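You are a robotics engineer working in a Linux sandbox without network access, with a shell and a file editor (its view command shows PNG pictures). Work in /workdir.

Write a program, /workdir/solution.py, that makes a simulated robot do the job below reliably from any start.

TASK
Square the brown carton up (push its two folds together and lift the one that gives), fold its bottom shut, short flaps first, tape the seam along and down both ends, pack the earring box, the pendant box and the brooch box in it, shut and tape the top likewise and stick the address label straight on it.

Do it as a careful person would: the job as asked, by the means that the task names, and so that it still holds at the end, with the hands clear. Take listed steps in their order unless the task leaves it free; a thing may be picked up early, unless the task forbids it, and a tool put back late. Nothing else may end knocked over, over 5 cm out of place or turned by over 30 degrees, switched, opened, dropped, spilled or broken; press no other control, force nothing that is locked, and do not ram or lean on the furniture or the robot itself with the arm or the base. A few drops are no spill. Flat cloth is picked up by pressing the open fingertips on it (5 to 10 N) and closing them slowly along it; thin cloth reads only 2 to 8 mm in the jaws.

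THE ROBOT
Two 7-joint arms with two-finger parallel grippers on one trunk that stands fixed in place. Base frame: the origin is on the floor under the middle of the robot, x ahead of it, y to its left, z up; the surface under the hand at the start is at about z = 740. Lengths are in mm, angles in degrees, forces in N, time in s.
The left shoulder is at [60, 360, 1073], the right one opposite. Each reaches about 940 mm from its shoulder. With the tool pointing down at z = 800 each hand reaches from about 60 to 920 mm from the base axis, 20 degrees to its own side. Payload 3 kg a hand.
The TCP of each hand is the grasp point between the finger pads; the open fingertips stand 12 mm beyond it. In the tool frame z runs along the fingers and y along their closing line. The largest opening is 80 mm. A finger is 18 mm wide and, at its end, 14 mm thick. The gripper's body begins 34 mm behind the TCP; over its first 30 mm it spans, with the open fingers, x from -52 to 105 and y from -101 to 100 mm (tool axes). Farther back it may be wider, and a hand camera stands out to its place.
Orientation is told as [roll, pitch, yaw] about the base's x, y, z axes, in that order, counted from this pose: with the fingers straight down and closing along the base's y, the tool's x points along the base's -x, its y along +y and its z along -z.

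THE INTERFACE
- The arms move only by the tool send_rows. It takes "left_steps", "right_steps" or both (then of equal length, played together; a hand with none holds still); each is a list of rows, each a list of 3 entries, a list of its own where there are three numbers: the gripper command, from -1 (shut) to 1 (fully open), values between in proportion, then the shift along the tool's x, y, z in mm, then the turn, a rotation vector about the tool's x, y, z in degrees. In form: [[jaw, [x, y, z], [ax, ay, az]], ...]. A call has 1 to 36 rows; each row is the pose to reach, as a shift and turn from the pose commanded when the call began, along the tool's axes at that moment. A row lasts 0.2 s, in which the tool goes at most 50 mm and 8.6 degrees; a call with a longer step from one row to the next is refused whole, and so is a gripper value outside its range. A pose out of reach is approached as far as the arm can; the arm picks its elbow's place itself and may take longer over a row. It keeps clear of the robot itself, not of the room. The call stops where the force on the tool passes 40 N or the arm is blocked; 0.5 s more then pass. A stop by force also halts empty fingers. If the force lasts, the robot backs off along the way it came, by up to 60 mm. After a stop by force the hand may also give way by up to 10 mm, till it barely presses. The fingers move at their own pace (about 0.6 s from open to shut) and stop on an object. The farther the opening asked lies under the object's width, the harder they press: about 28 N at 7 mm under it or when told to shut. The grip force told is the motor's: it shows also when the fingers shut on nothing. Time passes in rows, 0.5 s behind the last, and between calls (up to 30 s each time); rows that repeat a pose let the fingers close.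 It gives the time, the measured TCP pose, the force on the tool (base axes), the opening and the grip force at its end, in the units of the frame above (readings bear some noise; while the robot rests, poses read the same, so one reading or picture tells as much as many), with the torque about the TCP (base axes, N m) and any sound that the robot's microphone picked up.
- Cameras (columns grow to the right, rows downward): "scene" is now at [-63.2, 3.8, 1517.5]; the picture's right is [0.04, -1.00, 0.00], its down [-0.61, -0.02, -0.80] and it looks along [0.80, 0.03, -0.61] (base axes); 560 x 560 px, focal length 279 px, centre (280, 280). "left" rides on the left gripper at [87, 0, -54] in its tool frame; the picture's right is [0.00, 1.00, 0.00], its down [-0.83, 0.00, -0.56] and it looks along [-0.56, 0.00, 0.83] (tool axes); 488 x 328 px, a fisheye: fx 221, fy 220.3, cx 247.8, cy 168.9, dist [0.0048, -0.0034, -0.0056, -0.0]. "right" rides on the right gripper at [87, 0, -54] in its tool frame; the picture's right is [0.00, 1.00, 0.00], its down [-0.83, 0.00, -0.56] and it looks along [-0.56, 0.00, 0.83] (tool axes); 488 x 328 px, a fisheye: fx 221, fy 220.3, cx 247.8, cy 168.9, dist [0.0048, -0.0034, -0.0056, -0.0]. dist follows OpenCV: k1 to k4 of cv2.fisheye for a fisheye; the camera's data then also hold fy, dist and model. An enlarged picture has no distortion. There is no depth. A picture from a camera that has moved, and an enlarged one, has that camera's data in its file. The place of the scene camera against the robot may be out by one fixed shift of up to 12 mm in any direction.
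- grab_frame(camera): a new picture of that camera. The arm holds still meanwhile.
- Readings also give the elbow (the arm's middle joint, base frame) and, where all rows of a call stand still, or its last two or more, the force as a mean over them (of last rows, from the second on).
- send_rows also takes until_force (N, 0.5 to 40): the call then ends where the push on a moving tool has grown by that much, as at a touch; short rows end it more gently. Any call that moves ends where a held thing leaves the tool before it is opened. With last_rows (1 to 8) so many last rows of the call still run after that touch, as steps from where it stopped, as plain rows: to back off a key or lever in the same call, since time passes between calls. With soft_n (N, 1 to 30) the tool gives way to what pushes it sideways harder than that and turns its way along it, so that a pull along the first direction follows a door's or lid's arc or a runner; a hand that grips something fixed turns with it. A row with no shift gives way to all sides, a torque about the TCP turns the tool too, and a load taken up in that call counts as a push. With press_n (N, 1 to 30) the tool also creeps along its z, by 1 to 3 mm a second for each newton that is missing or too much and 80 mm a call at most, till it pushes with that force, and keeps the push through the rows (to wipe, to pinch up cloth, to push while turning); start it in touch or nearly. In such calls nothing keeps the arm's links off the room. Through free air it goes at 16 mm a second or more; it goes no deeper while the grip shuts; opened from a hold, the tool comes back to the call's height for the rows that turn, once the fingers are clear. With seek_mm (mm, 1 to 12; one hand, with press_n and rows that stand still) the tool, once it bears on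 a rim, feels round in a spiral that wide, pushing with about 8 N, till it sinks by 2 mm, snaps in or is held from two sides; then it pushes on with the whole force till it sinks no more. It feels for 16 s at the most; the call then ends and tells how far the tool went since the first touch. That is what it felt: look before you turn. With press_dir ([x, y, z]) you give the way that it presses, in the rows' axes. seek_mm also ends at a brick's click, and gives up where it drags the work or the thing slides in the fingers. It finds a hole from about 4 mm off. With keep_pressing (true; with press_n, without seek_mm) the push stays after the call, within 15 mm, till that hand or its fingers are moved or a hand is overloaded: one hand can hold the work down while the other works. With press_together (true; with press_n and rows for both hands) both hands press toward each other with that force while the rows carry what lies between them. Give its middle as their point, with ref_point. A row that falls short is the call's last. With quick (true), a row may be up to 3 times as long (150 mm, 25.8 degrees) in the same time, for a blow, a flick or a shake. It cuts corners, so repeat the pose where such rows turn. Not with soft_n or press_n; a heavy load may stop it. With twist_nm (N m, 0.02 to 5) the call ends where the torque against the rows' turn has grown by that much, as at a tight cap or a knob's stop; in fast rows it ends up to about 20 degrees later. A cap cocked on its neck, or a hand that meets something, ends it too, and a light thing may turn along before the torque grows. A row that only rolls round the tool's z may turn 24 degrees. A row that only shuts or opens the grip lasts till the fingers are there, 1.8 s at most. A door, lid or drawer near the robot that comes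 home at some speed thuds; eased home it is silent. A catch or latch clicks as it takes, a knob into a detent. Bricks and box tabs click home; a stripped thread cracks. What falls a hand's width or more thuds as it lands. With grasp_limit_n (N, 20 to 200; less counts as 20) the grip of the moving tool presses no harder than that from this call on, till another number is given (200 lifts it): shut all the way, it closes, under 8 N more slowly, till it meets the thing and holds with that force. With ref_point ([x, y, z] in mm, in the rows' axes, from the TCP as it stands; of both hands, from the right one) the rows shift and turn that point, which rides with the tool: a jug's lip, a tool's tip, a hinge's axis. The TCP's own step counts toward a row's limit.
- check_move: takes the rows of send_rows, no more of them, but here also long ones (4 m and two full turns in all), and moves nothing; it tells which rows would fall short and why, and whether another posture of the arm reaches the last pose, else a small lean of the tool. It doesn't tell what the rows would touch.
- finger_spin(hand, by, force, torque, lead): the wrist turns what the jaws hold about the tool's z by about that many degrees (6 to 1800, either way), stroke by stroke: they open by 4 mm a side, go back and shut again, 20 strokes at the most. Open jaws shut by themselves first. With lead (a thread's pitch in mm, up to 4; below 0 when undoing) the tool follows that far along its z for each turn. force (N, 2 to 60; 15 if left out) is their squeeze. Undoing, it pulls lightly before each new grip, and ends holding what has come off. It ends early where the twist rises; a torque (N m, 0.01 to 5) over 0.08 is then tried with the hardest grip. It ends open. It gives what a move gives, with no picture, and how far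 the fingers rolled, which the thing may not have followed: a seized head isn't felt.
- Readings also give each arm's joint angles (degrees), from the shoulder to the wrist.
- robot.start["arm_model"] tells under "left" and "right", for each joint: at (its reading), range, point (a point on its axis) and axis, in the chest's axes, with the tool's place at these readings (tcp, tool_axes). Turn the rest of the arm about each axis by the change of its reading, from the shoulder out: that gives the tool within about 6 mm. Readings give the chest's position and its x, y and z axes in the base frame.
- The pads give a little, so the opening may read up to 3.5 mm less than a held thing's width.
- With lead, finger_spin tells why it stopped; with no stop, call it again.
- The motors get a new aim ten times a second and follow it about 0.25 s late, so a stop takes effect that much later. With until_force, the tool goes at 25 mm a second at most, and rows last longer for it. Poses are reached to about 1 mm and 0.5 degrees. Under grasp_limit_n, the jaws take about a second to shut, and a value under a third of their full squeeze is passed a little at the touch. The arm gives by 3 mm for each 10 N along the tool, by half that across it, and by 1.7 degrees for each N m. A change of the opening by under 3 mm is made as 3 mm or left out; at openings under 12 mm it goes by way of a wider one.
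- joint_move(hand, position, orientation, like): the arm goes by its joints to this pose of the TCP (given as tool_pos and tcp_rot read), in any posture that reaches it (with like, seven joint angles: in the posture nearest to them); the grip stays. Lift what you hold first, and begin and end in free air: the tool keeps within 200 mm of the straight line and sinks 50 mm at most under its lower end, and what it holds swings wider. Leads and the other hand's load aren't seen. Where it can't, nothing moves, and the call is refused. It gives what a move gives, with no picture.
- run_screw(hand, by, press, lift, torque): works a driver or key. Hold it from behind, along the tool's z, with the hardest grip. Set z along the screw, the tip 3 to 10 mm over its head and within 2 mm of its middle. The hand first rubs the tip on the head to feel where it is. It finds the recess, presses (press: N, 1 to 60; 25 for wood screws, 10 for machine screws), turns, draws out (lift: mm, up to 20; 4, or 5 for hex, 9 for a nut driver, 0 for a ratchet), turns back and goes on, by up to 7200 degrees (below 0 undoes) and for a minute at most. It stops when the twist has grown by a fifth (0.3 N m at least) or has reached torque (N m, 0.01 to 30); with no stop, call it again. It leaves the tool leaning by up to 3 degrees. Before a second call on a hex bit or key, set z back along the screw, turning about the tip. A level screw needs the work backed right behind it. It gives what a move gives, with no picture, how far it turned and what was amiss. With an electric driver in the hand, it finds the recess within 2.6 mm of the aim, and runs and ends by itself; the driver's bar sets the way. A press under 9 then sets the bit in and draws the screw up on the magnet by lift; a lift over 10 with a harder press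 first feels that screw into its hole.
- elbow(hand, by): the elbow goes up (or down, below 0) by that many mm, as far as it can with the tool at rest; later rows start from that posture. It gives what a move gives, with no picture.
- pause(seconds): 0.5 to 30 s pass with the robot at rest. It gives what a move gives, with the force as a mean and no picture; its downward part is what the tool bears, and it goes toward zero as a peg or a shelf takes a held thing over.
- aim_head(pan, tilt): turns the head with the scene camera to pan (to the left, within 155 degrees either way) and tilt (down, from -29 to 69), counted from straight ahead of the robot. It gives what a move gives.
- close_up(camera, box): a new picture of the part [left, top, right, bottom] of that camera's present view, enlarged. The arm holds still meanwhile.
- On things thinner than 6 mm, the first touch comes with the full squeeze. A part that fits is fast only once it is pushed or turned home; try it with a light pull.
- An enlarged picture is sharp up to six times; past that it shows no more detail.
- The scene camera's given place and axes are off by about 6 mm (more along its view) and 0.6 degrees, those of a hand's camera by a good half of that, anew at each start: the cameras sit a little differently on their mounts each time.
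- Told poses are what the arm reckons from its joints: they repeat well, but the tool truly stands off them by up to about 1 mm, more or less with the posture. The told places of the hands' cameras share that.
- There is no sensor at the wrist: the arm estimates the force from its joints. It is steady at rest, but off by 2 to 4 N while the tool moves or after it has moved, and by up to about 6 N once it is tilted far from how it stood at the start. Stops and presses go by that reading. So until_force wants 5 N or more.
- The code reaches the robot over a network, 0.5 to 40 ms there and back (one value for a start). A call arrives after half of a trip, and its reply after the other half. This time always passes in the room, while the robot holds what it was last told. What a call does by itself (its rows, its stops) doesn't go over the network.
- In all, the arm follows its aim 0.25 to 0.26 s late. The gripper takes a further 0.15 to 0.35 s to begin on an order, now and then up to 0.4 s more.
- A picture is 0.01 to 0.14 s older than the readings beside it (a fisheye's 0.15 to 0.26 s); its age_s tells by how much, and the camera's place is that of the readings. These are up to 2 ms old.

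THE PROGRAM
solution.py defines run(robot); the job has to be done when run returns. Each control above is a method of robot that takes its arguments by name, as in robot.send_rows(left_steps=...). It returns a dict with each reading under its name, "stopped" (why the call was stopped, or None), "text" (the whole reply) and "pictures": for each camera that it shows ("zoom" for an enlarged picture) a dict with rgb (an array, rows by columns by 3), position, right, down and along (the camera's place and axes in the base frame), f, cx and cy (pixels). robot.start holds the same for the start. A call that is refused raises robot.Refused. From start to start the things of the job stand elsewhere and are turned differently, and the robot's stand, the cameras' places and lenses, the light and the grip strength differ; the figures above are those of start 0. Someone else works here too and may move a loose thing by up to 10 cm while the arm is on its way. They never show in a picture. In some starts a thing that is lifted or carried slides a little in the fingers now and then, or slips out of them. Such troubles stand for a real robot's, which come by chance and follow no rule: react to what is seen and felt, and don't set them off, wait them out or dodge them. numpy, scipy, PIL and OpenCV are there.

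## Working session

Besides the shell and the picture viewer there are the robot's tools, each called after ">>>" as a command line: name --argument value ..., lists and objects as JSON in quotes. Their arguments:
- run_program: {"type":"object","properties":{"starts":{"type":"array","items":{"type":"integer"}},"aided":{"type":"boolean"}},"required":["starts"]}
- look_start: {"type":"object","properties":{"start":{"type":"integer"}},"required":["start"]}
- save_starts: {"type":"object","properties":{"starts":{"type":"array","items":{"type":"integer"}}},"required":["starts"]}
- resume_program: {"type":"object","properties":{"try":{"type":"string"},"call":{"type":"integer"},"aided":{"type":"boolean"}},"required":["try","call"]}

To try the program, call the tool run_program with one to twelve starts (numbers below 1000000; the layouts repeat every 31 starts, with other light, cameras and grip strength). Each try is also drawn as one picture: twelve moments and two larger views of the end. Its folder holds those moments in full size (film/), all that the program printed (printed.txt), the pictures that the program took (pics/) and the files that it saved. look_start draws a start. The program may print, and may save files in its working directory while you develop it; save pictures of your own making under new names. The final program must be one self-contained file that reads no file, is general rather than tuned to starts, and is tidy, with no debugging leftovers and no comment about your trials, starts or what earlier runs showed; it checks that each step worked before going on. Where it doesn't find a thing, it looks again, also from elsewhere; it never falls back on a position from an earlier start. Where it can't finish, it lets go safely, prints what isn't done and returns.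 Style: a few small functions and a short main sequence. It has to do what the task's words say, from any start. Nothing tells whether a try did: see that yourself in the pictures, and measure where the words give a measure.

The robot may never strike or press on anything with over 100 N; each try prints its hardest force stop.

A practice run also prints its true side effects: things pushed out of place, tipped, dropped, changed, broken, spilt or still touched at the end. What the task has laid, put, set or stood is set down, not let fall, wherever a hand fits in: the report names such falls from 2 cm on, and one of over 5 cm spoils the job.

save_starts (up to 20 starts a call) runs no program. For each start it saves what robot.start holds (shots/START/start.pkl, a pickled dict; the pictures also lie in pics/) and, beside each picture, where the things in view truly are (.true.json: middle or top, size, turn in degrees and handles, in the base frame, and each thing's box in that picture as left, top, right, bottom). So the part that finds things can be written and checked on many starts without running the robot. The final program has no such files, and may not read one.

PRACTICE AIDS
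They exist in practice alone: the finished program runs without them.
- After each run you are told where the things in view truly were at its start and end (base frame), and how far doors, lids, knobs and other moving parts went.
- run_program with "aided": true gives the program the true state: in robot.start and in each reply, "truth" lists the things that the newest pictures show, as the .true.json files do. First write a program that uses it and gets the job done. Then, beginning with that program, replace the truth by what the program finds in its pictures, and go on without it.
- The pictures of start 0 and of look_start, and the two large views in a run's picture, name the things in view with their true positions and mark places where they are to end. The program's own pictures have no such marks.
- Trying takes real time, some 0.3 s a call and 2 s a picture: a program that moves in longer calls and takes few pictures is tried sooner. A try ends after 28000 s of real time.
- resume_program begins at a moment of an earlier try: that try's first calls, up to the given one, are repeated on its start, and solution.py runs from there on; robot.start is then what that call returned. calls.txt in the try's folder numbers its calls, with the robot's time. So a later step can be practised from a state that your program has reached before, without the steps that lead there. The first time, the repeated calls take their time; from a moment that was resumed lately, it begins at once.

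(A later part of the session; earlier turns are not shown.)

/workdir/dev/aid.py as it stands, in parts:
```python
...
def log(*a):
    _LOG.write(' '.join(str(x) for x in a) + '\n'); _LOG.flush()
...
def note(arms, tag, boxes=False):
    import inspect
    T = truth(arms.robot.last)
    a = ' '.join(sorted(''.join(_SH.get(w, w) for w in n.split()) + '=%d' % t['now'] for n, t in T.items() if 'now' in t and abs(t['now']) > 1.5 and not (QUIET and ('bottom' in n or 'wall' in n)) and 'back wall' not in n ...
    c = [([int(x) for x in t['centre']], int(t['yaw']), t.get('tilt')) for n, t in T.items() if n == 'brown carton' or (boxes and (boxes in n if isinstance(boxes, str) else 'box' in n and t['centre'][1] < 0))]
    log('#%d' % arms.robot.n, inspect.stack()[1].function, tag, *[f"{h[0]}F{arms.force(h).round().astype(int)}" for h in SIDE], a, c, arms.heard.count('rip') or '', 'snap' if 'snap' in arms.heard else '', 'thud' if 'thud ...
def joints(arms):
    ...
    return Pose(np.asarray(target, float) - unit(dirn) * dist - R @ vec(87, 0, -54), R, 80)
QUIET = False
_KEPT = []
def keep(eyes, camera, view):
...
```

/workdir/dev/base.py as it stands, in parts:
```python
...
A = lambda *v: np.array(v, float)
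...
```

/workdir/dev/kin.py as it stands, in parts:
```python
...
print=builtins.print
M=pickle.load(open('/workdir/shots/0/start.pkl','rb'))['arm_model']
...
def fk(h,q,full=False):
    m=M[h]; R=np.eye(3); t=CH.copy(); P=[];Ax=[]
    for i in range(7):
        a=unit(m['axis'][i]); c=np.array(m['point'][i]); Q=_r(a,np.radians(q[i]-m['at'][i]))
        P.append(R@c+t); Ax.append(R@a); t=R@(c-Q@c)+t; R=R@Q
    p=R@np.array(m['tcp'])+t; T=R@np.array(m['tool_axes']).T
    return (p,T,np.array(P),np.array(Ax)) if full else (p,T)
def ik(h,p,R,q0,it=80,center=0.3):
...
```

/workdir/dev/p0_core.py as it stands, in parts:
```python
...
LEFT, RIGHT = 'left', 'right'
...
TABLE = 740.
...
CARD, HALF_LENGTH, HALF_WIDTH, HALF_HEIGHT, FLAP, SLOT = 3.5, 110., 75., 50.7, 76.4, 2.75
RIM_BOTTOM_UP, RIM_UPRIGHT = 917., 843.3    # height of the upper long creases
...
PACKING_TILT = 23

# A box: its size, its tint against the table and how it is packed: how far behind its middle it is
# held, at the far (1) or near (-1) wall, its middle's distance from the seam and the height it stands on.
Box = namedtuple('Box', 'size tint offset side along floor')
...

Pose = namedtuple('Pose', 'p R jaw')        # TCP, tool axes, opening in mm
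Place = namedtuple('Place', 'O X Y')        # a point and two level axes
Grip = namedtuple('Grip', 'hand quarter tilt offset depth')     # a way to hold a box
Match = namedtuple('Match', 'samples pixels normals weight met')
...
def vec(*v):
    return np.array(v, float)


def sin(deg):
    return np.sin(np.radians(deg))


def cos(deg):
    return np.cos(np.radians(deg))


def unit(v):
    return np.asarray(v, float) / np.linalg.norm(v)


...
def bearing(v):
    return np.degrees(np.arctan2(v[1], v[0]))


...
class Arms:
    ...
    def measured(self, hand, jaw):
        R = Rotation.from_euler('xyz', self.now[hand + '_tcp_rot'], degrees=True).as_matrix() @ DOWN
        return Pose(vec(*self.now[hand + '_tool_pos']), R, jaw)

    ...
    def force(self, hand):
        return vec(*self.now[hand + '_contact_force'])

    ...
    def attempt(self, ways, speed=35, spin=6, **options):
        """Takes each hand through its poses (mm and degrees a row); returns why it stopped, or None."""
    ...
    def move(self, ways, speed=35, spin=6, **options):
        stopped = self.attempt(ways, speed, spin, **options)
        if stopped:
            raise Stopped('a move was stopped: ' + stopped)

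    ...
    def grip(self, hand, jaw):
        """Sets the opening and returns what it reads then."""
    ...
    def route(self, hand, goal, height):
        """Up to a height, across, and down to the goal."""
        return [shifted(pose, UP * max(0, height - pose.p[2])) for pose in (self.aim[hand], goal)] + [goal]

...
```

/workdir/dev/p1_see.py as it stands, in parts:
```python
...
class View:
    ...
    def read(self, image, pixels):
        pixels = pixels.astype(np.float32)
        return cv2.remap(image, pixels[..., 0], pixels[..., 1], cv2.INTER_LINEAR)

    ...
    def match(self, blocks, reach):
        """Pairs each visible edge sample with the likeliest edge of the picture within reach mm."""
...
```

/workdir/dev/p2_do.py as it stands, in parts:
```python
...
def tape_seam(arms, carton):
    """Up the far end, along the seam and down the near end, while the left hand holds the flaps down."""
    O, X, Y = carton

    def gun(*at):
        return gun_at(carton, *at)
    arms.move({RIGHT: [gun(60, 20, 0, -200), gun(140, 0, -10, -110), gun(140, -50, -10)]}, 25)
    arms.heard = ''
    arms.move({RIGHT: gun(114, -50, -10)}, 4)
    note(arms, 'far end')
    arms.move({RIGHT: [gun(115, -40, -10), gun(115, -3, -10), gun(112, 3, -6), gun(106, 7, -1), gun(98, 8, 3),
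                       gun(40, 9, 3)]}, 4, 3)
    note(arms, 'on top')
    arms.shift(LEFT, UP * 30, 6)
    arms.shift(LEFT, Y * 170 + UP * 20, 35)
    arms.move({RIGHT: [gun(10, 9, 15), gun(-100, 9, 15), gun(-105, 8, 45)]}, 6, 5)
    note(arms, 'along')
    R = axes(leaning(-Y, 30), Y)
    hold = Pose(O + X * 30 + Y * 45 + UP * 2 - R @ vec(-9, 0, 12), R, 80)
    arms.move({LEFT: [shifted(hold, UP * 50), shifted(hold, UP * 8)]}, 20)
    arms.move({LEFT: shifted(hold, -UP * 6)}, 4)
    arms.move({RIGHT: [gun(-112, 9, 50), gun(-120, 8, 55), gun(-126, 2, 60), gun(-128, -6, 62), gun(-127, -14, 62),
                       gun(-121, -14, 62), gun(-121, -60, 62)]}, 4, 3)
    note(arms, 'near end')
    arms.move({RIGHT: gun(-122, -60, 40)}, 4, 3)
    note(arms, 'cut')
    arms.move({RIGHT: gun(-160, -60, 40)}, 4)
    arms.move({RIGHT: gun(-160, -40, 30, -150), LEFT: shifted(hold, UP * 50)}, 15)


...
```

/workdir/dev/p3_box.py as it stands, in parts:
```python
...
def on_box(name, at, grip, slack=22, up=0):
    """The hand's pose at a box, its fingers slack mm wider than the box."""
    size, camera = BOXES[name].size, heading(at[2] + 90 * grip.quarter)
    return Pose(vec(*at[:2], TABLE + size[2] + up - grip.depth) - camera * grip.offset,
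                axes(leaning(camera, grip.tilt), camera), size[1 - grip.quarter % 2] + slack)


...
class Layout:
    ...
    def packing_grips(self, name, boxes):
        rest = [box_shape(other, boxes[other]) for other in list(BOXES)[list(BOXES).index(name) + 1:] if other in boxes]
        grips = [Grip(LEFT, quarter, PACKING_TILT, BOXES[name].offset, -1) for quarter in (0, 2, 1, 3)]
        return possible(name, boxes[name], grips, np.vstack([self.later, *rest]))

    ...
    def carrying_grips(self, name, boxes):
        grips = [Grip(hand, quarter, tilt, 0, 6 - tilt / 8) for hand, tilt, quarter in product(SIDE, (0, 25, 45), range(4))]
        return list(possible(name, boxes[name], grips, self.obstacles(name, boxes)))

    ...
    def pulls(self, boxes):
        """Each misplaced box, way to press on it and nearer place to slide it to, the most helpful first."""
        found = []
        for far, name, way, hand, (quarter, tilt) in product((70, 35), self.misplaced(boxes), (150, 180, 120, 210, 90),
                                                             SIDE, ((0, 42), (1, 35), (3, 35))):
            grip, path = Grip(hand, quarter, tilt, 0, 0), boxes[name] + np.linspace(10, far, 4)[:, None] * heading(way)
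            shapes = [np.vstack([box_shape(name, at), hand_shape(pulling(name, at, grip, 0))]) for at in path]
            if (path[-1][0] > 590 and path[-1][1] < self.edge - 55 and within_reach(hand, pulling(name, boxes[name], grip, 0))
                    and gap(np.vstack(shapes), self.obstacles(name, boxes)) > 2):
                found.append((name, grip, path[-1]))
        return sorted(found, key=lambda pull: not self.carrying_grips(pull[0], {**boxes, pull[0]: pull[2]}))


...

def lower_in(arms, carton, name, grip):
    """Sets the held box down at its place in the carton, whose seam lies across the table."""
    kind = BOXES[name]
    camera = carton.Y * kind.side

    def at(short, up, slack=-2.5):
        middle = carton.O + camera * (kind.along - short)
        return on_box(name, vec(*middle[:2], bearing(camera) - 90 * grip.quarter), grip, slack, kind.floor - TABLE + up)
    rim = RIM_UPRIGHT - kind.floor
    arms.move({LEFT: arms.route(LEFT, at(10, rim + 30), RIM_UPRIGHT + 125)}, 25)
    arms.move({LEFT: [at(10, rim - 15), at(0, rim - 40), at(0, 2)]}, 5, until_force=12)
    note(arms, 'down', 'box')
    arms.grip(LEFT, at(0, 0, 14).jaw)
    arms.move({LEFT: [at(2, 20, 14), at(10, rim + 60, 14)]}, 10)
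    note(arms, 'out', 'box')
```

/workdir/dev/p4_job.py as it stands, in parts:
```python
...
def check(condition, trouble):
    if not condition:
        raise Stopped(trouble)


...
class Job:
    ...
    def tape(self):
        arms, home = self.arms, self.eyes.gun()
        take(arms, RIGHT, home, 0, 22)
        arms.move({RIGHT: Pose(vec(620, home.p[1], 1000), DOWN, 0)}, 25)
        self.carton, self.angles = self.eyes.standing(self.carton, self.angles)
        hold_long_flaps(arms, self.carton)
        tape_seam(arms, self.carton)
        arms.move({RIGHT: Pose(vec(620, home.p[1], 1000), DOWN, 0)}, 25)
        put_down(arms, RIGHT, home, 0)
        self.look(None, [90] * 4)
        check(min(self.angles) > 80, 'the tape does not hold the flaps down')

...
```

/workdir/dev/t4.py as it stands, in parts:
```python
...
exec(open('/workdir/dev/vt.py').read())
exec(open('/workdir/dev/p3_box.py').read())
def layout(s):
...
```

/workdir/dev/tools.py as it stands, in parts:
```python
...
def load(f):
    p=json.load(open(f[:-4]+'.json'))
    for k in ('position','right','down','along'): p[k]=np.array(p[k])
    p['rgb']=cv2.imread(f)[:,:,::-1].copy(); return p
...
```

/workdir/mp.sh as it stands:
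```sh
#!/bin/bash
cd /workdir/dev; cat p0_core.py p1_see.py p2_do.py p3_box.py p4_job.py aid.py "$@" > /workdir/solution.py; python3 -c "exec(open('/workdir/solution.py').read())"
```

```bash
cd /workdir/dev; cat > k2.py <<'E'
from kin import *
np.set_printoptions(precision=0,suppress=True)
print(M['left']['range'])
def info(q):
    p,T,P,Ax=fk('left',q,True)
    tips=np.array([[x,15,916] for x in np.arange(523,668,5)])
    W=P[5]; a=Ax[4]
    # forearm axis = joint 5 axis
    d=tips-W; along=d@a; rad=d-np.outer(along,a); r=np.linalg.norm(rad,axis=1); k=r.argmin()
    return p, P[3], W, 'min r %.0f along %.0f side %.0f'%(r[k],along[k],rad[k]@Ax[5]), Ax[5].round(2)*100
print(*info([13,55,33,91,-85,39,-83]))
def pose(side,tilt,x):
    c=A(side,0,0); z=c*np.sin(np.radians(tilt))-A(0,0,1)*np.cos(np.radians(tilt)); xx=unit(c-(c@z)*z)
    return A(595+side*x,-95,776.5),np.column_stack([xx,np.cross(z,xx),z])
for side,tilt,x in ((1,23,25),(1,30,25),(-1,23,12),(-1,30,25)):
    p,R=pose(side,tilt,x); print('--',side,tilt)
    for q2 in (0,20,40,60):
        q,e,m=ik('left',p,R,[0,q2,30,100,-50*side,50,-80 if side>0 else 40],center=0)
        print(q,'e%.0f m%.0f'%(e,m),*info(q)[1:])
E
python3 k2.py
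```

```text
[[-164.0, 164.0], [-99.0, 99.0], [-164.0, 164.0], [6.0, 174.0], [-164.0, 164.0], [-33.0, 179.0], [-209.0, 119.0]]
[ 633. -101.  795.] [ 341.  249. 1198.] [535. -11. 976.] min r 60 along -28 side -28 [ 84. -13.  52.]
-- 1 23
[ 14.  55.  30.  91. -71.  38. -93.] e0 m44 [ 340.  245. 1195.] [535.  -7. 965.] min r 49 along -25 side -11 [92.  5. 39.]
[ 16.  55.  29.  91. -69.  37. -93.] e0 m44 [ 338.  241. 1197.] [535.  -7. 965.] min r 48 along -25 side -10 [92.  5. 39.]
[ 15.  55.  30.  91. -70.  37. -93.] e0 m44 [ 339.  243. 1196.] [535.  -7. 965.] min r 49 along -25 side -11 [92.  5. 39.]
[ 13.  56.  32.  91. -72.  38. -92.] e0 m43 [ 342.  248. 1193.] [536.  -7. 966.] min r 49 along -24 side -12 [92.  4. 39.]
-- 1 30
[ 16.  54.  29.  93. -83.  37. -82.] e0 m45 [ 337.  241. 1199.] [527.  -8. 962.] min r 47 along -22 side -21 [ 86. -14.  49.]
[ 18.  53.  26.  93. -80.  35. -82.] e0 m46 [ 331.  233. 1203.] [527.  -8. 962.] min r 46 along -23 side -21 [ 86. -14.  50.]
[ 19.  53.  25.  93. -80.  35. -82.] e0 m46 [ 331.  232. 1203.] [527.  -8. 962.] min r 46 along -24 side -20 [ 86. -14.  50.]
[ 17.  54.  27.  93. -81.  36. -82.] e0 m45 [ 333.  235. 1202.] [527.  -8. 962.] min r 46 along -23 side -21 [ 86. -14.  50.]
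-- -1 23
[25. 62. 20. 66. -4. 72. 39.] e0 m37 [ 335.  203. 1152.] [601. -39. 994.] min r 94 along -19 side 68 [ 58.  77. -25.]
[26. 62. 17. 66. -1. 72. 38.] e0 m37 [ 332.  198. 1153.] [600. -41. 994.] min r 95 along -20 side 70 [ 57.  79. -24.]
[28. 61. 15. 66.  0. 72. 37.] e0 m38 [ 329.  194. 1154.] [599. -42. 994.] min r 96 along -21 side 71 [ 56.  80. -24.]
[28. 61. 15. 66.  1. 72. 37.] e0 m38 [ 329.  194. 1155.] [599. -42. 995.] min r 96 along -21 side 72 [ 55.  80. -23.]
-- -1 30
[24. 66. 21. 61. -1. 80. 38.] e0 m33 [ 339.  201. 1133.] [614. -41. 990.] min r 92 along -9 side 69 [ 54.  79. -31.]
[26. 65. 19. 61.  1. 80. 37.] e0 m34 [ 337.  198. 1135.] [613. -42. 991.] min r 93 along -10 side 70 [ 53.  79. -30.]
[27. 65. 17. 61.  2. 80. 37.] e0 m34 [ 335.  195. 1135.] [612. -42. 991.] min r 94 along -11 side 71 [ 52.  80. -30.]
[27. 65. 17. 61.  2. 80. 37.] e0 m34 [ 335.  195. 1136.] [612. -42. 991.] min r 94 along -11 side 71 [ 52.  80. -30.]
```

```bash
cd /workdir; python3 - <<'E'
import pickle
V=pickle.load(open('runs/057_start21/views.pkl','rb'))
for v in V:
    if v['n'] in (100,160,194,268,353): print(v['n'], v['truth'].get('brown carton inside'), [k for k in v['truth'] if 'carton' not in k])
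print([v['truth'].get('brooch box') for v in V if v['n'] in(31,268)])
E
```

```text
100 {'name': 'brown carton inside', 'top': [640.0, -179.0, 911.0], 'size': [208.0, 138.0], 'yaw': -91.0} ['earring box', 'pendant box', 'brooch box', 'address label', 'red tape gun']
160 {'name': 'brown carton inside', 'top': [635.0, -180.0, 911.0], 'size': [208.0, 138.0], 'yaw': 179.0} ['earring box', 'pendant box', 'brooch box', 'address label', 'red tape gun']
194 {'name': 'brown carton inside', 'top': [590.0, -91.0, 748.0], 'size': [208.0, 138.0], 'yaw': -92.0} ['earring box', 'pendant box', 'brooch box', 'address label', 'red tape gun']
268 {'name': 'brown carton inside', 'top': [600.0, -97.0, 748.0], 'size': [208.0, 138.0], 'yaw': -95.0} ['earring box', 'pendant box', 'brooch box', 'address label', 'red tape gun']
353 {'name': 'brown carton inside', 'top': [640.0, -181.0, 748.0], 'size': [208.0, 138.0], 'yaw': 180.0} ['earring box', 'pendant box', 'brooch box', 'address label', 'red tape gun']
[{'name': 'brooch box', 'centre': [768.0, 191.0, 756.0], 'size': [56.0, 45.0, 32.0], 'yaw': -169.0, 'tilt': 0, 'foot_top_z': [740.0, 772.0]}, {'name': 'brooch box', 'centre': [574.0, -96.0, 788.0], 'size': [56.0, 45.0, 32.0], 'yaw': -4.0, 'tilt': 0, 'foot_top_z': [772.0, 804.0]}]
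```

```bash
cd /workdir; python3 - <<'E'
s=open('dev/p0_core.py').read()
a=s.index("# A box: its size"); b=s.index("Pose = namedtuple")
s=s[:a]+'''Box = namedtuple('Box', 'size tint')        # the tint is counted from the table's
BOXES = {'earring box': Box((52, 52, 30), (-.01, -.2)),
         'pendant box': Box((85, 52, 28), (-.29, -.02)),
         'brooch box': Box((56, 45, 32), (-.17, -.13))}

'''+s[b:]
s=s.replace("'hand quarter tilt offset depth'","'hand quarter tilt depth'")
open('dev/p0_core.py','w').write(s)
s=open('dev/p3_box.py').read()
s=s.replace("up - grip.depth) - camera * grip.offset,\n                axes","up - grip.depth),\n                axes")
s=s.replace("Grip(LEFT, quarter, PACKING_TILT, BOXES[name].offset, -1)","Grip(LEFT, quarter, PACKING_TILT, 0 if name == next(iter(BOXES)) else 4)")
s=s.replace("Grip(hand, quarter, tilt, 0, 6 - tilt / 8)","Grip(hand, quarter, tilt, 6 - tilt / 8)").replace("Grip(hand, quarter, tilt, 0, 0)","Grip(hand, quarter, tilt, 0)")
a=s.index("def lower_in")
s=s[:a]+'''def lower_in(arms, carton, name, grip):
    """Stacks the held box in the middle of the carton, clear of the short flaps' sweep. The seam lies across."""
    floor = TABLE + CARD + sum(BOXES[other].size[2] for other in list(BOXES)[:list(BOXES).index(name)])
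    at = vec(*(carton.O - carton.Y * 10)[:2], bearing(-carton.Y) - 90 * grip.quarter)

    def hand(bottom, slack=-2.5):
        return on_box(name, at, grip, slack, bottom - TABLE)
    arms.move({LEFT: arms.route(LEFT, hand(RIM_UPRIGHT + 40), RIM_UPRIGHT + 125)}, 25)
    arms.move({LEFT: hand(floor + 25)}, 10, until_force=12)
    arms.attempt({LEFT: hand(floor + 1.5)}, 4, until_force=10)
    note(arms, 'down', 'box')
    arms.grip(LEFT, hand(floor, 14).jaw)
    arms.move({LEFT: hand(RIM_UPRIGHT + 60, 14)}, 12)
    note(arms, 'out', 'box')
'''
open('dev/p3_box.py','w').write(s)
s=open('dev/p2_do.py').read()
s=s.replace("""    arms.move({RIGHT: [gun(115, -40, -10), gun(115, -3, -10), gun(112, 3, -6), gun(106, 7, -1), gun(98, 8, 3),
                       gun(40, 9, 3)]}, 4, 3)
""","""    for at in ((115, -40, -10), (115, -20, -10), (115, -3, -10), (112, 3, -6), (106, 7, -1), (98, 8, 3), (80, 8, 3), (40, 9, 3)):
        arms.heard = ''
        arms.move({RIGHT: gun(*at)}, 4, 3)
        log('     ', at, (arms.measured(RIGHT, 0).p - arms.aim[RIGHT].p).round(1), arms.force(RIGHT).round(), arms.heard[:150])
""")
open('dev/p2_do.py','w').write(s)
s=open('dev/p4_job.py').read()
s=s.replace("check(min(self.angles) > 80, 'the tape","check(min(self.angles[::2]) > 75, 'the tape")
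open('dev/p4_job.py','w').write(s)
s=open('dev/aid.py').read()
s=s.replace("[([int(x) for x in t['centre']], int(t['yaw']), t.get('tilt')) for n","['%d,%d,%d/%d/%d' % (*t['centre'], t['yaw'], t.get('tilt') or 0) for n")
s=s.replace("a, c, arms.heard","a, *c, arms.heard").replace("QUIET = False","QUIET = False\nimport time")
s=s.replace("and not (QUIET and ('bottom' in n or 'wall' in n))","and not ('bottom' in n and abs(t['now'] - 90) < 1.5)")
open('dev/aid.py','w').write(s)
E
./mp.sh; python3 dev/t5.py | tr '\n' '|'
```

```text
0 -161 ear:l0  1s|1 -111 pen:l0 bro:l0 ear:l25  1s|2 -156 bro:l45 ear:l0  1s|3 -180 bro:l0 ear:l0  1s|4 -98 bro:l0  1s|5 -180 ear:l0 bro:PULLl42 bro:l0  6s|6 -180 bro:l25 pen:PULLr35 pen:r45  5s|7 -180 bro:l25 ear:l0  1s|8 -156 bro:l25 ear:l0  1s|9 -180 bro:r45 ear:PULLl42 ear:PULLl42 pen:PULLl42 pen:l0 ear:l25  24s|10 -106 bro:l0  0s|11 -170 ear:l25  1s|12 -102 bro:l0 pen:PULLl42  3s|13 -96 pen:l0 bro:l0  1s|14 -149 ear:l0 pen:PULLr42 pen:PULLr42 pen:l0  4s|15 -113 bro:l25 ear:l0 pen:PULLl42  2s|16 -180 pen:l0 bro:r25 ear:l0  1s|17 -104 bro:l0 ear:l0  1s|18 -180 pen:l0 bro:l0 ear:l0  1s|19 -65 ear:l0  1s|20 -143 bro:l0 pen:PULLl42 pen:l0  3s|21 -163 pen:PULLl42 pen:l0  3s|22 -180 pen:l25 bro:l0 ear:l25  1s|23 -149 ear:PULLl42 ear:l0 bro:PULLl35 bro:l45  8s|24 -110 pen:l45 ear:l0  1s|25 -65  0s|26 -155 pen:l0 bro:l0 ear:l0  1s|27 -161 bro:l0 pen:PULLl42  1s|28 -149 ear:l0 pen:PULLl42 pen:l0  3s|29 -45 bro:l0 pen:PULLl35 pen:l0  2s|30 -150 ear:l0 bro:PULLl42  2s|
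```

>>> run_program --starts '[1,6,9,18]' --aided true

```text
start 1: the program ran to its end; ended at 132 s after 69 calls; force stops 0; side effects: none; picture: runs/058_start1/film.png
truly, at the start (base frame, mm): brown carton middle [710.0, -149.0, 742.0], turned -64.0 degrees; earring box middle [796.0, 85.0, 755.0], turned 18.0 degrees; brown carton inside top [670.0, -168.0, 818.0], turned -64.0 degrees; pendant box middle [756.0, 248.0, 754.0], turned 52.0 degrees; brooch box middle [674.0, 118.0, 756.0], turned 171.0 degrees; address label middle [908.0, 179.0, 815.0], turned -92.0 degrees; brown carton front bottom flap middle [630.0, -188.0, 742.0], turned to 0.0 degrees (shut 90.0, open 0.0); brown carton left bottom flap middle [618.0, -155.0, 748.0], turned to 0.0 degrees (shut 90.0, open 0.0); brown carton back bottom flap middle [696.0, -322.0, 751.0], turned to 0.0 degrees (shut 90.0, open 0.0); brown carton left wall middle [694.0, -117.0, 748.0], turned to 2.0 degrees (shut 90.0, open 0.0); brown carton back wall middle [776.0, -283.0, 751.0], turned to 178.0 degrees (shut 90.0, open 0.0); brown carton left top flap middle [770.0, -79.0, 748.0], turned to 0.0 degrees (shut 90.0, open 0.0); brown carton front top flap middle [789.0, -109.0, 742.0], turned to 0.0 degrees (shut 90.0, open 0.0); red tape gun middle [766.0, -484.0, 769.0], turned 10.0 degrees; brown carton back top flap middle [856.0, -243.0, 751.0], turned to 0.0 degrees (shut 90.0, open 0.0)
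truly, at the end (base frame, mm): brown carton middle [710.0, -149.0, 742.0], turned -64.0 degrees; earring box middle [796.0, 85.0, 755.0], turned 18.0 degrees; brown carton inside top [670.0, -168.0, 818.0], turned -64.0 degrees; pendant box middle [592.0, 318.0, 754.0], turned -90.0 degrees; brooch box middle [682.0, 318.0, 756.0], turned 0.0 degrees; address label middle [908.0, 179.0, 815.0], turned -92.0 degrees; brown carton back bottom flap middle [696.0, -322.0, 751.0], turned to 0.0 degrees (shut 90.0, open 0.0); red tape gun middle [766.0, -484.0, 769.0], turned 10.0 degrees; brown carton back wall middle [776.0, -283.0, 751.0], turned to 178.0 degrees (shut 90.0, open 0.0); brown carton front bottom flap middle [630.0, -188.0, 742.0], turned to 0.0 degrees (shut 90.0, open 0.0)
truly, parts that move: brown carton front bottom flap turns from 90 (shut) to 0 (open) degrees: 0 at the start, 0 to 0 on the way, 0 at the end; brown carton left bottom flap turns from 90 (shut) to 0 (open) degrees: 0 at the start, 0 to 0 on the way, 0 at the end; brown carton back bottom flap turns from 90 (shut) to 0 (open) degrees: 0 at the start, 0 to 0 on the way, 0 at the end; brown carton left wall turns from 90 (shut) to 0 (open) degrees: 2 at the start, 2 to 2 on the way, 2 at the end; brown carton back wall turns from 90 (shut) to 0 (open) degrees: 178 at the start, 178 to 178 on the way, 178 at the end; brown carton left top flap turns from 90 (shut) to 0 (open) degrees: 0 at the start, 0 to 0 on the way, 0 at the end; brown carton front top flap turns from 90 (shut) to 0 (open) degrees: 0 at the start, 0 to 0 on the way, 0 at the end; brown carton back top flap turns from 90 (shut) to 0 (open) degrees: 0 at the start, 0 to 0 on the way, 0 at the end
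Stopped because not to be seen: brooch box. Not done: square the carton up, fold the bottom shut, tape the bottom, pack the boxes, fold the top shut, tape the top, stick the label on

start 6: the program ran to its end; ended at 919 s after 359 calls; force stops 0; side effects: none; picture: runs/058_start6/film.png
truly, at the start (base frame, mm): brown carton middle [730.0, -254.0, 742.0], turned -99.0 degrees; earring box middle [653.0, 165.0, 755.0], turned -102.0 degrees; brown carton inside top [686.0, -247.0, 818.0], turned -99.0 degrees; pendant box middle [860.0, -89.0, 754.0], turned -171.0 degrees; brooch box middle [732.0, 80.0, 756.0], turned -1.0 degrees; address label middle [840.0, 35.0, 815.0], turned -90.0 degrees; brown carton front bottom flap middle [642.0, -240.0, 742.0], turned to 0.0 degrees (shut 90.0, open 0.0); brown carton left bottom flap middle [652.0, -206.0, 748.0], turned to 0.0 degrees (shut 90.0, open 0.0); brown carton back bottom flap middle [618.0, -388.0, 751.0], turned to 0.0 degrees (shut 90.0, open 0.0); brown carton left wall middle [735.0, -219.0, 748.0], turned to 2.0 degrees (shut 90.0, open 0.0); brown carton back wall middle [706.0, -402.0, 751.0], turned to 178.0 degrees (shut 90.0, open 0.0); brown carton left top flap middle [819.0, -233.0, 748.0], turned to 0.0 degrees (shut 90.0, open 0.0); brown carton front top flap middle [818.0, -268.0, 742.0], turned to 0.0 degrees (shut 90.0, open 0.0); brown carton back top flap middle [794.0, -416.0, 751.0], turned to 0.0 degrees (shut 90.0, open 0.0); label feeder middle [866.0, 35.0, 777.0], turned -90.0 degrees; red tape gun middle [749.0, -621.0, 769.0], turned 10.0 degrees
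truly, at the end (base frame, mm): brown carton middle [640.0, -257.0, 792.0], turned -180.0 degrees; brooch box middle [638.0, -168.0, 817.0], turned 91.0 degrees; address label middle [637.0, -146.0, 845.0], turned -90.0 degrees; brown carton front top flap middle [640.0, -218.0, 843.0], turned to 90.3 degrees (shut 90.0, open 0.0); brown carton right top flap middle [564.0, -179.0, 839.0], turned to 90.0 degrees (shut 90.0, open 0.0); red tape gun middle [751.0, -620.0, 769.0], turned 10.0 degrees; brown carton right wall middle [526.0, -180.0, 792.0], turned to 88.4 degrees (shut 90.0, open 0.0); brown carton left top flap middle [712.0, -181.0, 839.0], turned to 90.0 degrees (shut 90.0, open 0.0); brown carton back top flap middle [636.0, -141.0, 843.0], turned to 90.2 degrees (shut 90.0, open 0.0); brown carton right bottom flap middle [564.0, -179.0, 745.0], turned to 89.7 degrees (shut 90.0, open 0.0); brown carton left wall middle [750.0, -179.0, 792.0], turned to 88.4 degrees (shut 90.0, open 0.0)
truly, parts that move: brown carton front bottom flap turns from 90 (shut) to 0 (open) degrees: 0 at the start, 0 to 90.3 on the way, 90 at the end; brown carton left bottom flap turns from 90 (shut) to 0 (open) degrees: 0 at the start, 0 to 165.5 on the way, 89.7 at the end; brown carton back bottom flap turns from 90 (shut) to 0 (open) degrees: 0 at the start, 0 to 90.3 on the way, 90 at the end; brown carton left wall turns from 90 (shut) to 0 (open) degrees: 2 at the start, 2 to 135 on the way, 88.4 at the end; brown carton back wall turns from 90 (shut) to 0 (open) degrees: 178 at the start, 45 to 178 on the way, 91.6 at the end; brown carton left top flap turns from 90 (shut) to 0 (open) degrees: 0 at the start, 0 to 162.9 on the way, 90 at the end; brown carton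 front top flap turns from 90 (shut) to 0 (open) degrees: 0 at the start, -95.9 to 90.4 on the way, 90.3 at the end; brown carton back top flap turns from 90 (shut) to 0 (open) degrees: 0 at the start, -96.9 to 90.4 on the way, 90.2 at the end

start 9: the program ran to its end; ended at 271 s after 103 calls; force stops 0; side effects: earring box is still touched; picture: runs/058_start9/film.png
truly, at the start (base frame, mm): earring box middle [632.0, 47.0, 755.0], turned -144.0 degrees; brown carton inside top [699.0, -141.0, 818.0], turned -114.0 degrees; pendant box middle [631.0, 229.0, 754.0], turned -140.0 degrees; brooch box middle [729.0, 51.0, 756.0], turned -166.0 degrees; address label middle [747.0, 199.0, 815.0], turned -79.0 degrees; label feeder middle [772.0, 203.0, 777.0], turned -79.0 degrees; brown carton back bottom flap middle [597.0, -260.0, 751.0], turned to 0.0 degrees (shut 90.0, open 0.0); brown carton right bottom flap middle [586.0, -293.0, 744.0], turned to -0.0 degrees (shut 90.0, open 0.0); brown carton back wall middle [678.0, -296.0, 751.0], turned to 178.0 degrees (shut 90.0, open 0.0); brown carton front bottom flap middle [658.0, -123.0, 742.0], turned to 0.0 degrees (shut 90.0, open 0.0); brown carton left bottom flap middle [676.0, -93.0, 748.0], turned to 0.0 degrees (shut 90.0, open 0.0); brown carton back top flap middle [759.0, -333.0, 751.0], turned to 0.0 degrees (shut 90.0, open 0.0); brown carton left wall middle [754.0, -128.0, 748.0], turned to 2.0 degrees (shut 90.0, open 0.0)
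truly, at the end (base frame, mm): brown carton middle [739.0, -160.0, 742.0], turned -114.0 degrees; earring box middle [617.0, 62.0, 755.0], turned -143.0 degrees; brown carton inside top [699.0, -141.0, 818.0], turned -114.0 degrees; pendant box middle [631.0, 229.0, 754.0], turned -140.0 degrees; brooch box middle [589.0, 171.0, 756.0], turned 135.0 degrees; address label middle [747.0, 199.0, 815.0], turned -79.0 degrees; brown carton left bottom flap middle [676.0, -93.0, 748.0], turned to 0.0 degrees (shut 90.0, open 0.0); brown carton front bottom flap middle [658.0, -123.0, 742.0], turned to 0.0 degrees (shut 90.0, open 0.0); label feeder middle [772.0, 203.0, 777.0], turned -79.0 degrees; brown carton left wall middle [754.0, -128.0, 748.0], turned to 2.0 degrees (shut 90.0, open 0.0); brown carton left top flap middle [831.0, -163.0, 748.0], turned to 0.0 degrees (shut 90.0, open 0.0); brown carton back bottom flap middle [597.0, -260.0, 751.0], turned to 0.0 degrees (shut 90.0, open 0.0); brown carton front top flap middle [820.0, -196.0, 742.0], turned to 0.0 degrees (shut 90.0, open 0.0); brown carton right bottom flap middle [586.0, -293.0, 744.0], turned to -0.0 degrees (shut 90.0, open 0.0); brown carton right wall middle [663.0, -329.0, 744.0], turned to 2.0 degrees (shut 90.0, open 0.0); brown carton back wall middle [678.0, -296.0, 751.0], turned to 178.0 degrees (shut 90.0, open 0.0)
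truly, parts that move: brown carton back bottom flap turns from 90 (shut) to 0 (open) degrees: 0 at the start, 0 to 0 on the way, 0 at the end; brown carton right bottom flap turns from 90 (shut) to 0 (open) degrees: -0 at the start, -0 to -0 on the way, -0 at the end; brown carton back wall turns from 90 (shut) to 0 (open) degrees: 178 at the start, 178 to 178 on the way, 178 at the end; brown carton front bottom flap turns from 90 (shut) to 0 (open) degrees: 0 at the start, 0 to 0 on the way, 0 at the end; brown carton left bottom flap turns from 90 (shut) to 0 (open) degrees: 0 at the start, 0 to 0 on the way, 0 at the end; brown carton back top flap turns from 90 (shut) to 0 (open) degrees: 0 at the start, 0 to 0 on the way, 0 at the end; brown carton left wall turns from 90 (shut) to 0 (open) degrees: 2 at the start, 2 to 2 on the way, 2 at the end; brown carton front top flap turns from 90 (shut) to 0 (open) degrees: 0 at the start, 0 to 0 on the way, 0 at the end
Stopped because a move was stopped: left hand out of reach, approached as far as the arm can: row 1 (row 1: joint 6 at its end (1 is at the shoulder); short by 3.0 mm and 0.0 degrees). Not done: square the carton up, fold the bottom shut, tape the bottom, pack the boxes, fold the top shut, tape the top, stick the label on

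start 18: the program ran to its end; ended at 304 s after 115 calls; force stops 0; side effects: earring box is still touched; picture: runs/058_start18/film.png
truly, at the start (base frame, mm): brown carton middle [730.0, -295.0, 742.0], turned -95.0 degrees; earring box middle [663.0, -113.0, 755.0], turned -16.0 degrees; brown carton inside top [686.0, -292.0, 818.0], turned -95.0 degrees; pendant box middle [736.0, 106.0, 754.0], turned 92.0 degrees; brooch box middle [608.0, 17.0, 756.0], turned 22.0 degrees; address label middle [856.0, 11.0, 815.0], turned -83.0 degrees; brown carton front bottom flap middle [642.0, -288.0, 742.0], turned to 0.0 degrees (shut 90.0, open 0.0); brown carton back bottom flap middle [629.0, -437.0, 751.0], turned to 0.0 degrees (shut 90.0, open 0.0); brown carton left bottom flap middle [649.0, -253.0, 748.0], turned to 0.0 degrees (shut 90.0, open 0.0); brown carton left wall middle [733.0, -260.0, 748.0], turned to 2.0 degrees (shut 90.0, open 0.0); brown carton back wall middle [717.0, -445.0, 751.0], turned to 178.0 degrees (shut 90.0, open 0.0)
truly, at the end (base frame, mm): brown carton middle [730.0, -295.0, 742.0], turned -95.0 degrees; earring box middle [605.0, 33.0, 755.0], turned -10.0 degrees; brown carton inside top [686.0, -292.0, 818.0], turned -95.0 degrees; pendant box middle [736.0, 175.0, 754.0], turned 97.0 degrees; brooch box middle [593.0, 169.0, 756.0], turned 0.0 degrees; address label middle [856.0, 11.0, 815.0], turned -83.0 degrees; label feeder middle [881.0, 15.0, 777.0], turned -83.0 degrees; brown carton left bottom flap middle [649.0, -253.0, 748.0], turned to 0.0 degrees (shut 90.0, open 0.0); brown carton back bottom flap middle [629.0, -437.0, 751.0], turned to 0.0 degrees (shut 90.0, open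 0.0); brown carton right bottom flap middle [630.0, -472.0, 744.0], turned to -0.0 degrees (shut 90.0, open 0.0); brown carton left wall middle [733.0, -260.0, 748.0], turned to 2.0 degrees (shut 90.0, open 0.0); brown carton front bottom flap middle [642.0, -288.0, 742.0], turned to 0.0 degrees (shut 90.0, open 0.0); brown carton back wall middle [717.0, -445.0, 751.0], turned to 178.0 degrees (shut 90.0, open 0.0); brown carton left top flap middle [818.0, -268.0, 748.0], turned to 0.0 degrees (shut 90.0, open 0.0); brown carton back top flap middle [806.0, -452.0, 751.0], turned to 0.0 degrees (shut 90.0, open 0.0); red tape gun middle [754.0, -677.0, 769.0], turned 0.0 degrees
truly, parts that move: brown carton front bottom flap turns from 90 (shut) to 0 (open) degrees: 0 at the start, 0 to 0 on the way, 0 at the end; brown carton back bottom flap turns from 90 (shut) to 0 (open) degrees: 0 at the start, 0 to 0 on the way, 0 at the end; brown carton left bottom flap turns from 90 (shut) to 0 (open) degrees: 0 at the start, 0 to 0 on the way, 0 at the end; brown carton left wall turns from 90 (shut) to 0 (open) degrees: 2 at the start, 2 to 2 on the way, 2 at the end; brown carton back wall turns from 90 (shut) to 0 (open) degrees: 178 at the start, 178 to 178 on the way, 178 at the end; brown carton back top flap turns from 90 (shut) to 0 (open) degrees: 0 at the start, 0 to 0 on the way, 0 at the end; brown carton right bottom flap turns from 90 (shut) to 0 (open) degrees: -0 at the start, -0 to -0 on the way, -0 at the end; brown carton front top flap turns from 90 (shut) to 0 (open) degrees: 0 at the start, 0 to 0 on the way, 0 at the end
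Stopped because a move was stopped: left hand out of reach, approached as far as the arm can: row 1 (row 1: joint 6 at its end (1 is at the shoulder); short by 8.0 mm and 1.0 degrees). Not done: square the carton up, fold the bottom shut, tape the bottom, pack the boxes, fold the top shut, tape the top, stick the label on
```

```bash
cd /workdir; cat > brief.py <<'E'
import sys,re
"""brief log: hides good sightings"""
for d in sys.argv[1:]:
    print('#####',d)
    for l in open(d+'/log.txt'):
        l=l.rstrip()
        m=re.match(r'\s+see #\d+ \w (.*?) \[(.*?)\] (\S+) ?(err \[(.*)\])?',l)
        if m and m[5]:
            e=[abs(float(x)) for x in m[5].split()]; sh=float(m[3]); w=m[1]
            lim={'standing':(6.5,2.5,.6),'lying':(3,1.5,.68),'red tape gun':(10,3,0)}.get(w,(2.6,2,.72))
            if max(e[:2])<lim[0] and e[2]<lim[1] and sh>=lim[2]: continue
        if re.match(r'#\d+ (break_creases (press|left|back|over|rest|\d)|roll_over rolled|raise_fold (raised|let)|flip sq|swivel|\w+ rest)',l): continue
        print(l[:200].replace('  ',' '))
E
python3 brief.py runs/058_start{1,9,18}; grep -A9 "far end" runs/058_start6/log.txt | cut -c1-200; grep "TROUBLE\|lower_in\|plan" runs/058_start6/log.txt | cut -c1-200
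```

```text
##### runs/058_start1
== #0 look_round
  see #2 s lying [ 680 -200 -89  -2] 0.18 err [-30.4 -50.8 -24.8]
  see #2 s lying [ 683 -153 -64  1] 0.75 err [-27.5 -4.4  0.3]
[20.4, 4.9, -7.6, 0.1, -0.6, -0.1] [-4.0, -1.9, -2.3, -0.2, 0.4, 0.4] [-1.5, 1.4, -1.1, -0.5, 0.0, 0.3]
  see #25 r red tape gun [ 759 -481  24] 9.99 err [-6.8 3.3 13.6]
  edge 360 y -128.33177259885633
== #30 bring_near
  see #31 s pendant box [759 247 141] 0.80 err [ 2.8 -0.8 -0.7]
  plan pendant box carry ('left', 0, 0, 6.0) [590. 318.  0.]
  see #46 s pendant box [595 318  0] 0.72 err [ 3.  0. -0.4]
  plan brooch box carry ('left', 0, 0, 6.0) [680. 318.  0.]
  see #61 s pendant box [595 318  0] 0.74 err [ 3.1 -0. -0.4]
  see #61 s brooch box [ 963 -254 174] 0.52 err [ 281.3 -572.4  -6.4]
  see #65 l brooch box [612 315 91] 0.50 err [-69.6 -2.8 -89.2]
  see #69 l brooch box [574 319 89] 0.59 err [-108.1  1.4  89.1]
##### runs/058_start9
== #0 look_round
  see #2 s lying [ 726 -174 -95  1] 0.14
  see #2 s lying [ 735 -156 -114  2] 0.83
[10.1, 3.4, -4.8, -0.4, -0.0, -0.3] [-1.2, 2.9, -1.1, 0.0, -0.2, 0.3] [-2.1, 0.2, 5.6, -0.3, 0.3, 0.1]
  edge 309 y -180
== #30 bring_near
  see #31 s earring box [632 47 36] 0.70 err [ 0.4 -0.4 0.1]
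  plan brooch box carry ('right', 1, 45, 0.375) [590. 171. 315.]
  see #47 s earring box [632 47 36] 0.69 err [ 0.4 -0.4 0.1]
  see #47 s brooch box [590 170 135] 0.65 err [ 1. -0.8 -0.2]
  plan earring box pull ('left', 0, 42, 0) [602.1 64.1 36.1]
#50 pull_box on lid lF[0 2 8] rF[ 1 -1 -1] Lw=2 739,-160,742/-114/0 632,47,755/-144/0 631,229,754/-140/0 589,171,756/135/0
#51 do TROUBLE a move was stopped: left hand out of reach, approached as far as the arm can: row 3 (row 3: joint 6 at its end (1 is at the shoulder); short by 5.0 mm and 0.0 degrees) lF[2 0 6] rF[1 0 
== #59 bring_near
  see #60 s earring box [620 55 36] 0.70 err [ 1.2 -0.4 0.1]
  see #60 s brooch box [590 170 135] 0.67 err [ 1.1 -0.8 -0.2]
  plan earring box pull ('left', 0, 42, 0) [602.7 84.9 36.1]
#63 pull_box on lid lF[ 0 1 11] rF[1 0 0] Lw=2 739,-160,742/-114/0 620,55,755/-144/0 631,229,754/-140/0 589,171,756/135/0
#64 do TROUBLE a move was stopped: left hand out of reach, approached as far as the arm can: row 2 (row 2: joint 6 at its end (1 is at the shoulder); short by 7.0 mm and 0.0 degrees) lF[ 1 0 10] rF[ 
== #72 bring_near
  see #73 s earring box [619 59 36] 0.65 err [ 0.8 -0.6 -0.5]
  see #73 s brooch box [590 170 135] 0.67 err [ 1.1 -0.8 -0.2]
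  plan earring box pull ('left', 0, 42, 0) [601.3 89.8 36.5]
#76 pull_box on lid lF[-2 2 16] rF[ 1 0 -1] Lw=2 739,-160,742/-114/0 618,60,755/-143/0 631,229,754/-140/0 589,171,756/135/0
#77 do TROUBLE a move was stopped: left hand out of reach, approached as far as the arm can: row 1 (row 1: joint 6 at its end (1 is at the shoulder); short by 7.0 mm and 0.0 degrees) lF[-2 1 15] rF[ 
== #85 bring_near
  see #86 s brooch box [590 170 135] 0.67 err [ 1. -0.8 -0.2]
  plan earring box pull ('left', 0, 42, 0) [600.7 89.3 126.5]
#89 do TROUBLE a move was stopped: left hand out of reach, approached as far as the arm can: row 6 (row 6: joint 6 at its end (1 is at the shoulder); short by 4.0 mm and 0.0 degrees) lF[-1 0 13] rF[3
== #97 bring_near
  see #98 s brooch box [590 170 135] 0.67 err [ 1. -0.8 -0.2]
  plan earring box pull ('left', 0, 42, 0) [601.3 90.1 36.6]
#101 pull_box on lid lF[-1 2 14] rF[ 2 0 -1] Lw=2 739,-160,742/-114/0 618,60,755/-143/0 631,229,754/-140/0 589,171,756/135/0
#102 do TROUBLE a move was stopped: left hand out of reach, approached as far as the arm can: row 1 (row 1: joint 6 at its end (1 is at the shoulder); short by 3.0 mm and 0.0 degrees) lF[ 3 -2 10] rF[
##### runs/058_start18
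== #0 look_round
  see #2 s lying [ 733 -217 -94  1] 0.27 err [ 3. 77.7 0.5]
  see #2 s lying [ 725 -315 -95  2] 0.87 err [ -5.5 -19.6 -0.4]
[-0.3, 12.9, -3.5, 0.2, -0.4, 0.3] [2.5, 2.1, -8.1, -0.3, 0.2, -0.2] [-2.8, 0.3, 5.9, 0.1, -0.3, -0.1]
  edge 211 y -180
== #30 bring_near
  plan pendant box carry ('left', 0, 0, 6.0) [590. 169.  0.]
  see #34 l pendant box [734 106  6] 0.28 err [ -2.5 -69.1 -1.5]
#34 do TROUBLE the pendant box is no longer where it was lF[0 1 1] rF[1 0 0] Lw=2 730,-295,742/-95/0
== #41 bring_near
  see #42 s pendant box [739 175  7] 0.96 err [2.9 0.4 0.1]
  plan brooch box carry ('left', 0, 0, 6.0) [590. 169.  0.]
  see #45 l brooch box [605 16 22] 0.98 err [-2.9 -1. -0.3]
  see #56 s pendant box [739 175  7] 0.96 err [2.8 0.4 0.1]
  see #56 s brooch box [596 170  0] 0.87 err [ 2.8 0.9 -0.3]
  plan earring box pull ('left', 0, 42, 0) [603.4 -77.4 74. ]
#59 pull_box on lid lF[0 2 6] rF[ 0 0 -1] Lw=2 730,-295,742/-95/0 663,-114,755/-16/0 736,175,754/97/0 593,169,756/0/0
  see #64 s earring box [604 -78 73] 0.67 err [1. 0.9 0. ]
  see #64 s pendant box [739 175  7] 0.97 err [2.8 0.4 0.2]
  see #64 s brooch box [596 170  0] 0.89 err [ 2.8 0.9 -0.4]
  plan earring box pull ('left', 0, 42, 0) [604.  -8.1 73. ]
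#67 pull_box on lid lF[-1 1 7] rF[ 0 -1 -1] Lw=2 730,-295,742/-95/0 603,-79,755/-17/0 736,175,754/97/0 593,169,756/0/0
  see #72 s earring box [604 -10 77] 0.67 err [2.1 1.2 0.3]
  see #72 s pendant box [739 175  7] 0.97 err [2.9 0.4 0.1]
  see #72 s brooch box [596 170  0] 0.89 err [ 2.9 0.9 -0.4]
  plan earring box pull ('left', 0, 42, 0) [604.1 60.2 77.3]
#75 pull_box on lid lF[1 0 7] rF[ 0 -1 -2] Lw=2 730,-295,742/-95/0 603,-11,755/-13/0 736,175,754/97/0 593,169,756/0/0
#76 do TROUBLE a move was stopped: left hand out of reach, approached as far as the arm can: row 6 (row 6: joint 6 at its end (1 is at the shoulder); short by 6.0 mm and 1.0 degrees) lF[ 2 -1 5] rF[ 
== #84 bring_near
  see #85 s pendant box [739 175  7] 0.96 err [2.8 0.4 0.1]
  see #85 s brooch box [596 170  0] 0.87 err [ 2.8 0.9 -0.3]
  plan earring box pull ('left', 0, 42, 0) [605. 100.4 79.8]
#88 pull_box on lid lF[-1 2 8] rF[ 0 1 -2] Lw=2 730,-295,742/-95/0 603,29,755/-10/0 736,175,754/97/0 593,169,756/0/0
#89 do TROUBLE a move was stopped: left hand out of reach, approached as far as the arm can: row 1 (row 1: joint 6 at its end (1 is at the shoulder); short by 3.0 mm and 0.0 degrees) lF[2 1 7] rF[ 1 
== #97 bring_near
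  see #98 s pendant box [739 175  7] 0.96 err [2.8 0.4 0.1]
  see #98 s brooch box [596 170  0] 0.89 err [ 2.8 0.9 -0.4]
  plan earring box pull ('left', 0, 42, 0) [604.8 104.9 170.1]
#101 do TROUBLE a move was stopped: left hand out of reach, approached as far as the arm can: row 6 (row 6: joint 6 at its end (1 is at the shoulder); short by 3.0 mm and 0.0 degrees) lF[0 1 5] rF[ 0 
== #109 bring_near
  see #110 s pendant box [739 175  7] 0.96 err [2.9 0.4 0.1]
  see #110 s brooch box [596 170  0] 0.85 err [ 2.9 0.9 -0.3]
  plan earring box pull ('left', 0, 42, 0) [606.1 104.8 80.1]
#113 pull_box on lid lF[1 0 5] rF[ 0 1 -1] Lw=2 730,-295,742/-95/0 605,33,755/-10/0 736,175,754/97/0 593,169,756/0/0
#114 do TROUBLE a move was stopped: left hand out of reach, approached as far as the arm can: row 1 (row 1: joint 6 at its end (1 is at the shoulder); short by 8.0 mm and 1.0 degrees) lF[0 0 4] rF[ 0 
#154 tape_seam far end lF[-2 -1 15] rF[ 9 -1 -4] Lw=88 630,-106,867/179/90   
      (115, -40, -10) [ 0.7 -0.8  0.1] [ 8. -1. -4.] heard: rip
      (115, -20, -10) [ 0.8 -0.5  0.3] [ 8.  1. -6.] heard: rip
      (115, -3, -10) [ 1.1 -0.6  0.5] [ 8. -1. -8.] heard: rip
      (112, 3, -6) [ 1.7 -0.9  1.7] [ 7.  0. -2.] 
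      (106, 7, -1) [ 1.1 -0.2  2.2] [ 9.  2. -2.] heard: rip
      (98, 8, 3) [ 1.4 -1.1  3.4] [10. -1.  0.] 
      (80, 8, 3) [ 1.4 -0.6  4.7] [11. -0.  4.] 
      (40, 9, 3) [0.1 0.6 7.2] [6. 2. 9.] heard: rip
#162 tape_seam on top lF[-1 -1 14] rF[6 2 9]  630,-106,866/179/90 1  
--
#308 tape_seam far end lF[-2  1 17] rF[ 9 -1 -7] Bt=90 Ft=90 Lt=90 Rt=90 636,-252,792/-180/90 1  
      (115, -40, -10) [ 0.9 -0.1 -0.1] [ 5. -1. -6.] heard: snap, rip
      (115, -20, -10) [ 1.3  0.3 -0.2] [ 6.  0. -4.] heard: rip
      (115, -3, -10) [1.1 0.2 0. ] [ 8.  0. -6.] heard: rip
      (112, 3, -6) [ 1.1 -0.1  0.8] [10. -0. -3.] 
      (106, 7, -1) [1.6 0.1 2.4] [ 9.  1. -1.] heard: rip
      (98, 8, 3) [1.4 0.2 1.9] [ 9. -0. -1.] 
      (80, 8, 3) [ 1.6 -0.   2.9] [10. -1.  1.] 
      (40, 9, 3) [0.1 1.2 6.7] [ 4.  2. 12.] 
#316 tape_seam on top lF[ 0  0 16] rF[ 4  2 12] Bt=90 Ft=90 Lt=90 Rt=90 636,-252,792/-180/90   
   plan brooch box carry ('left', 0, 25, 2.875) [590. 219.   0.]
   plan pendant box pull ('right', 1, 35, 0) [789.6 -88.4  99. ]
   plan pendant box carry ('right', 0, 25, 2.875) [740. 135.   0.]
#227 lower_in down lF[-1  0  2] rF[0 0 0] Bt=-47 Ft=-47 Lw=88 669,-95,792/-92/90 580,-94,760/-91/0 740,134,754/90/0 593,220,756/0/0 9 snap 
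#229 lower_in out lF[ 0 -1 -1] rF[0 1 0] Bt=-47 Ft=-47 Lw=88 669,-95,792/-92/90 580,-94,759/-91/0 740,134,754/90/0 593,220,756/0/0 9 snap 
#245 lower_in down lF[-1  0  1] rF[-1  0 -3] Bt=-47 Ft=-47 Lw=88 669,-95,792/-92/90 580,-94,759/-91/0 580,-94,789/-91/0 593,220,756/0/0 9 snap 
#247 lower_in out lF[-1 -1  2] rF[ 1  0 -3] Bt=-47 Ft=-47 Lw=88 669,-95,792/-92/90 580,-94,759/-91/0 580,-93,788/-91/0 593,220,756/0/0 9 snap 
#263 lower_in down lF[-1  0  2] rF[ 1  1 -1] Bt=-47 Ft=-47 Lw=88 669,-95,792/-92/90 580,-94,759/-91/0 580,-93,788/-91/0 579,-94,819/179/0 9 snap 
#265 lower_in out lF[-1 -3  1] rF[0 1 0] Bt=-47 Ft=-47 Lw=88 669,-95,792/-92/90 580,-94,759/-91/0 580,-93,788/-91/0 579,-94,818/179/0 9 snap 
```

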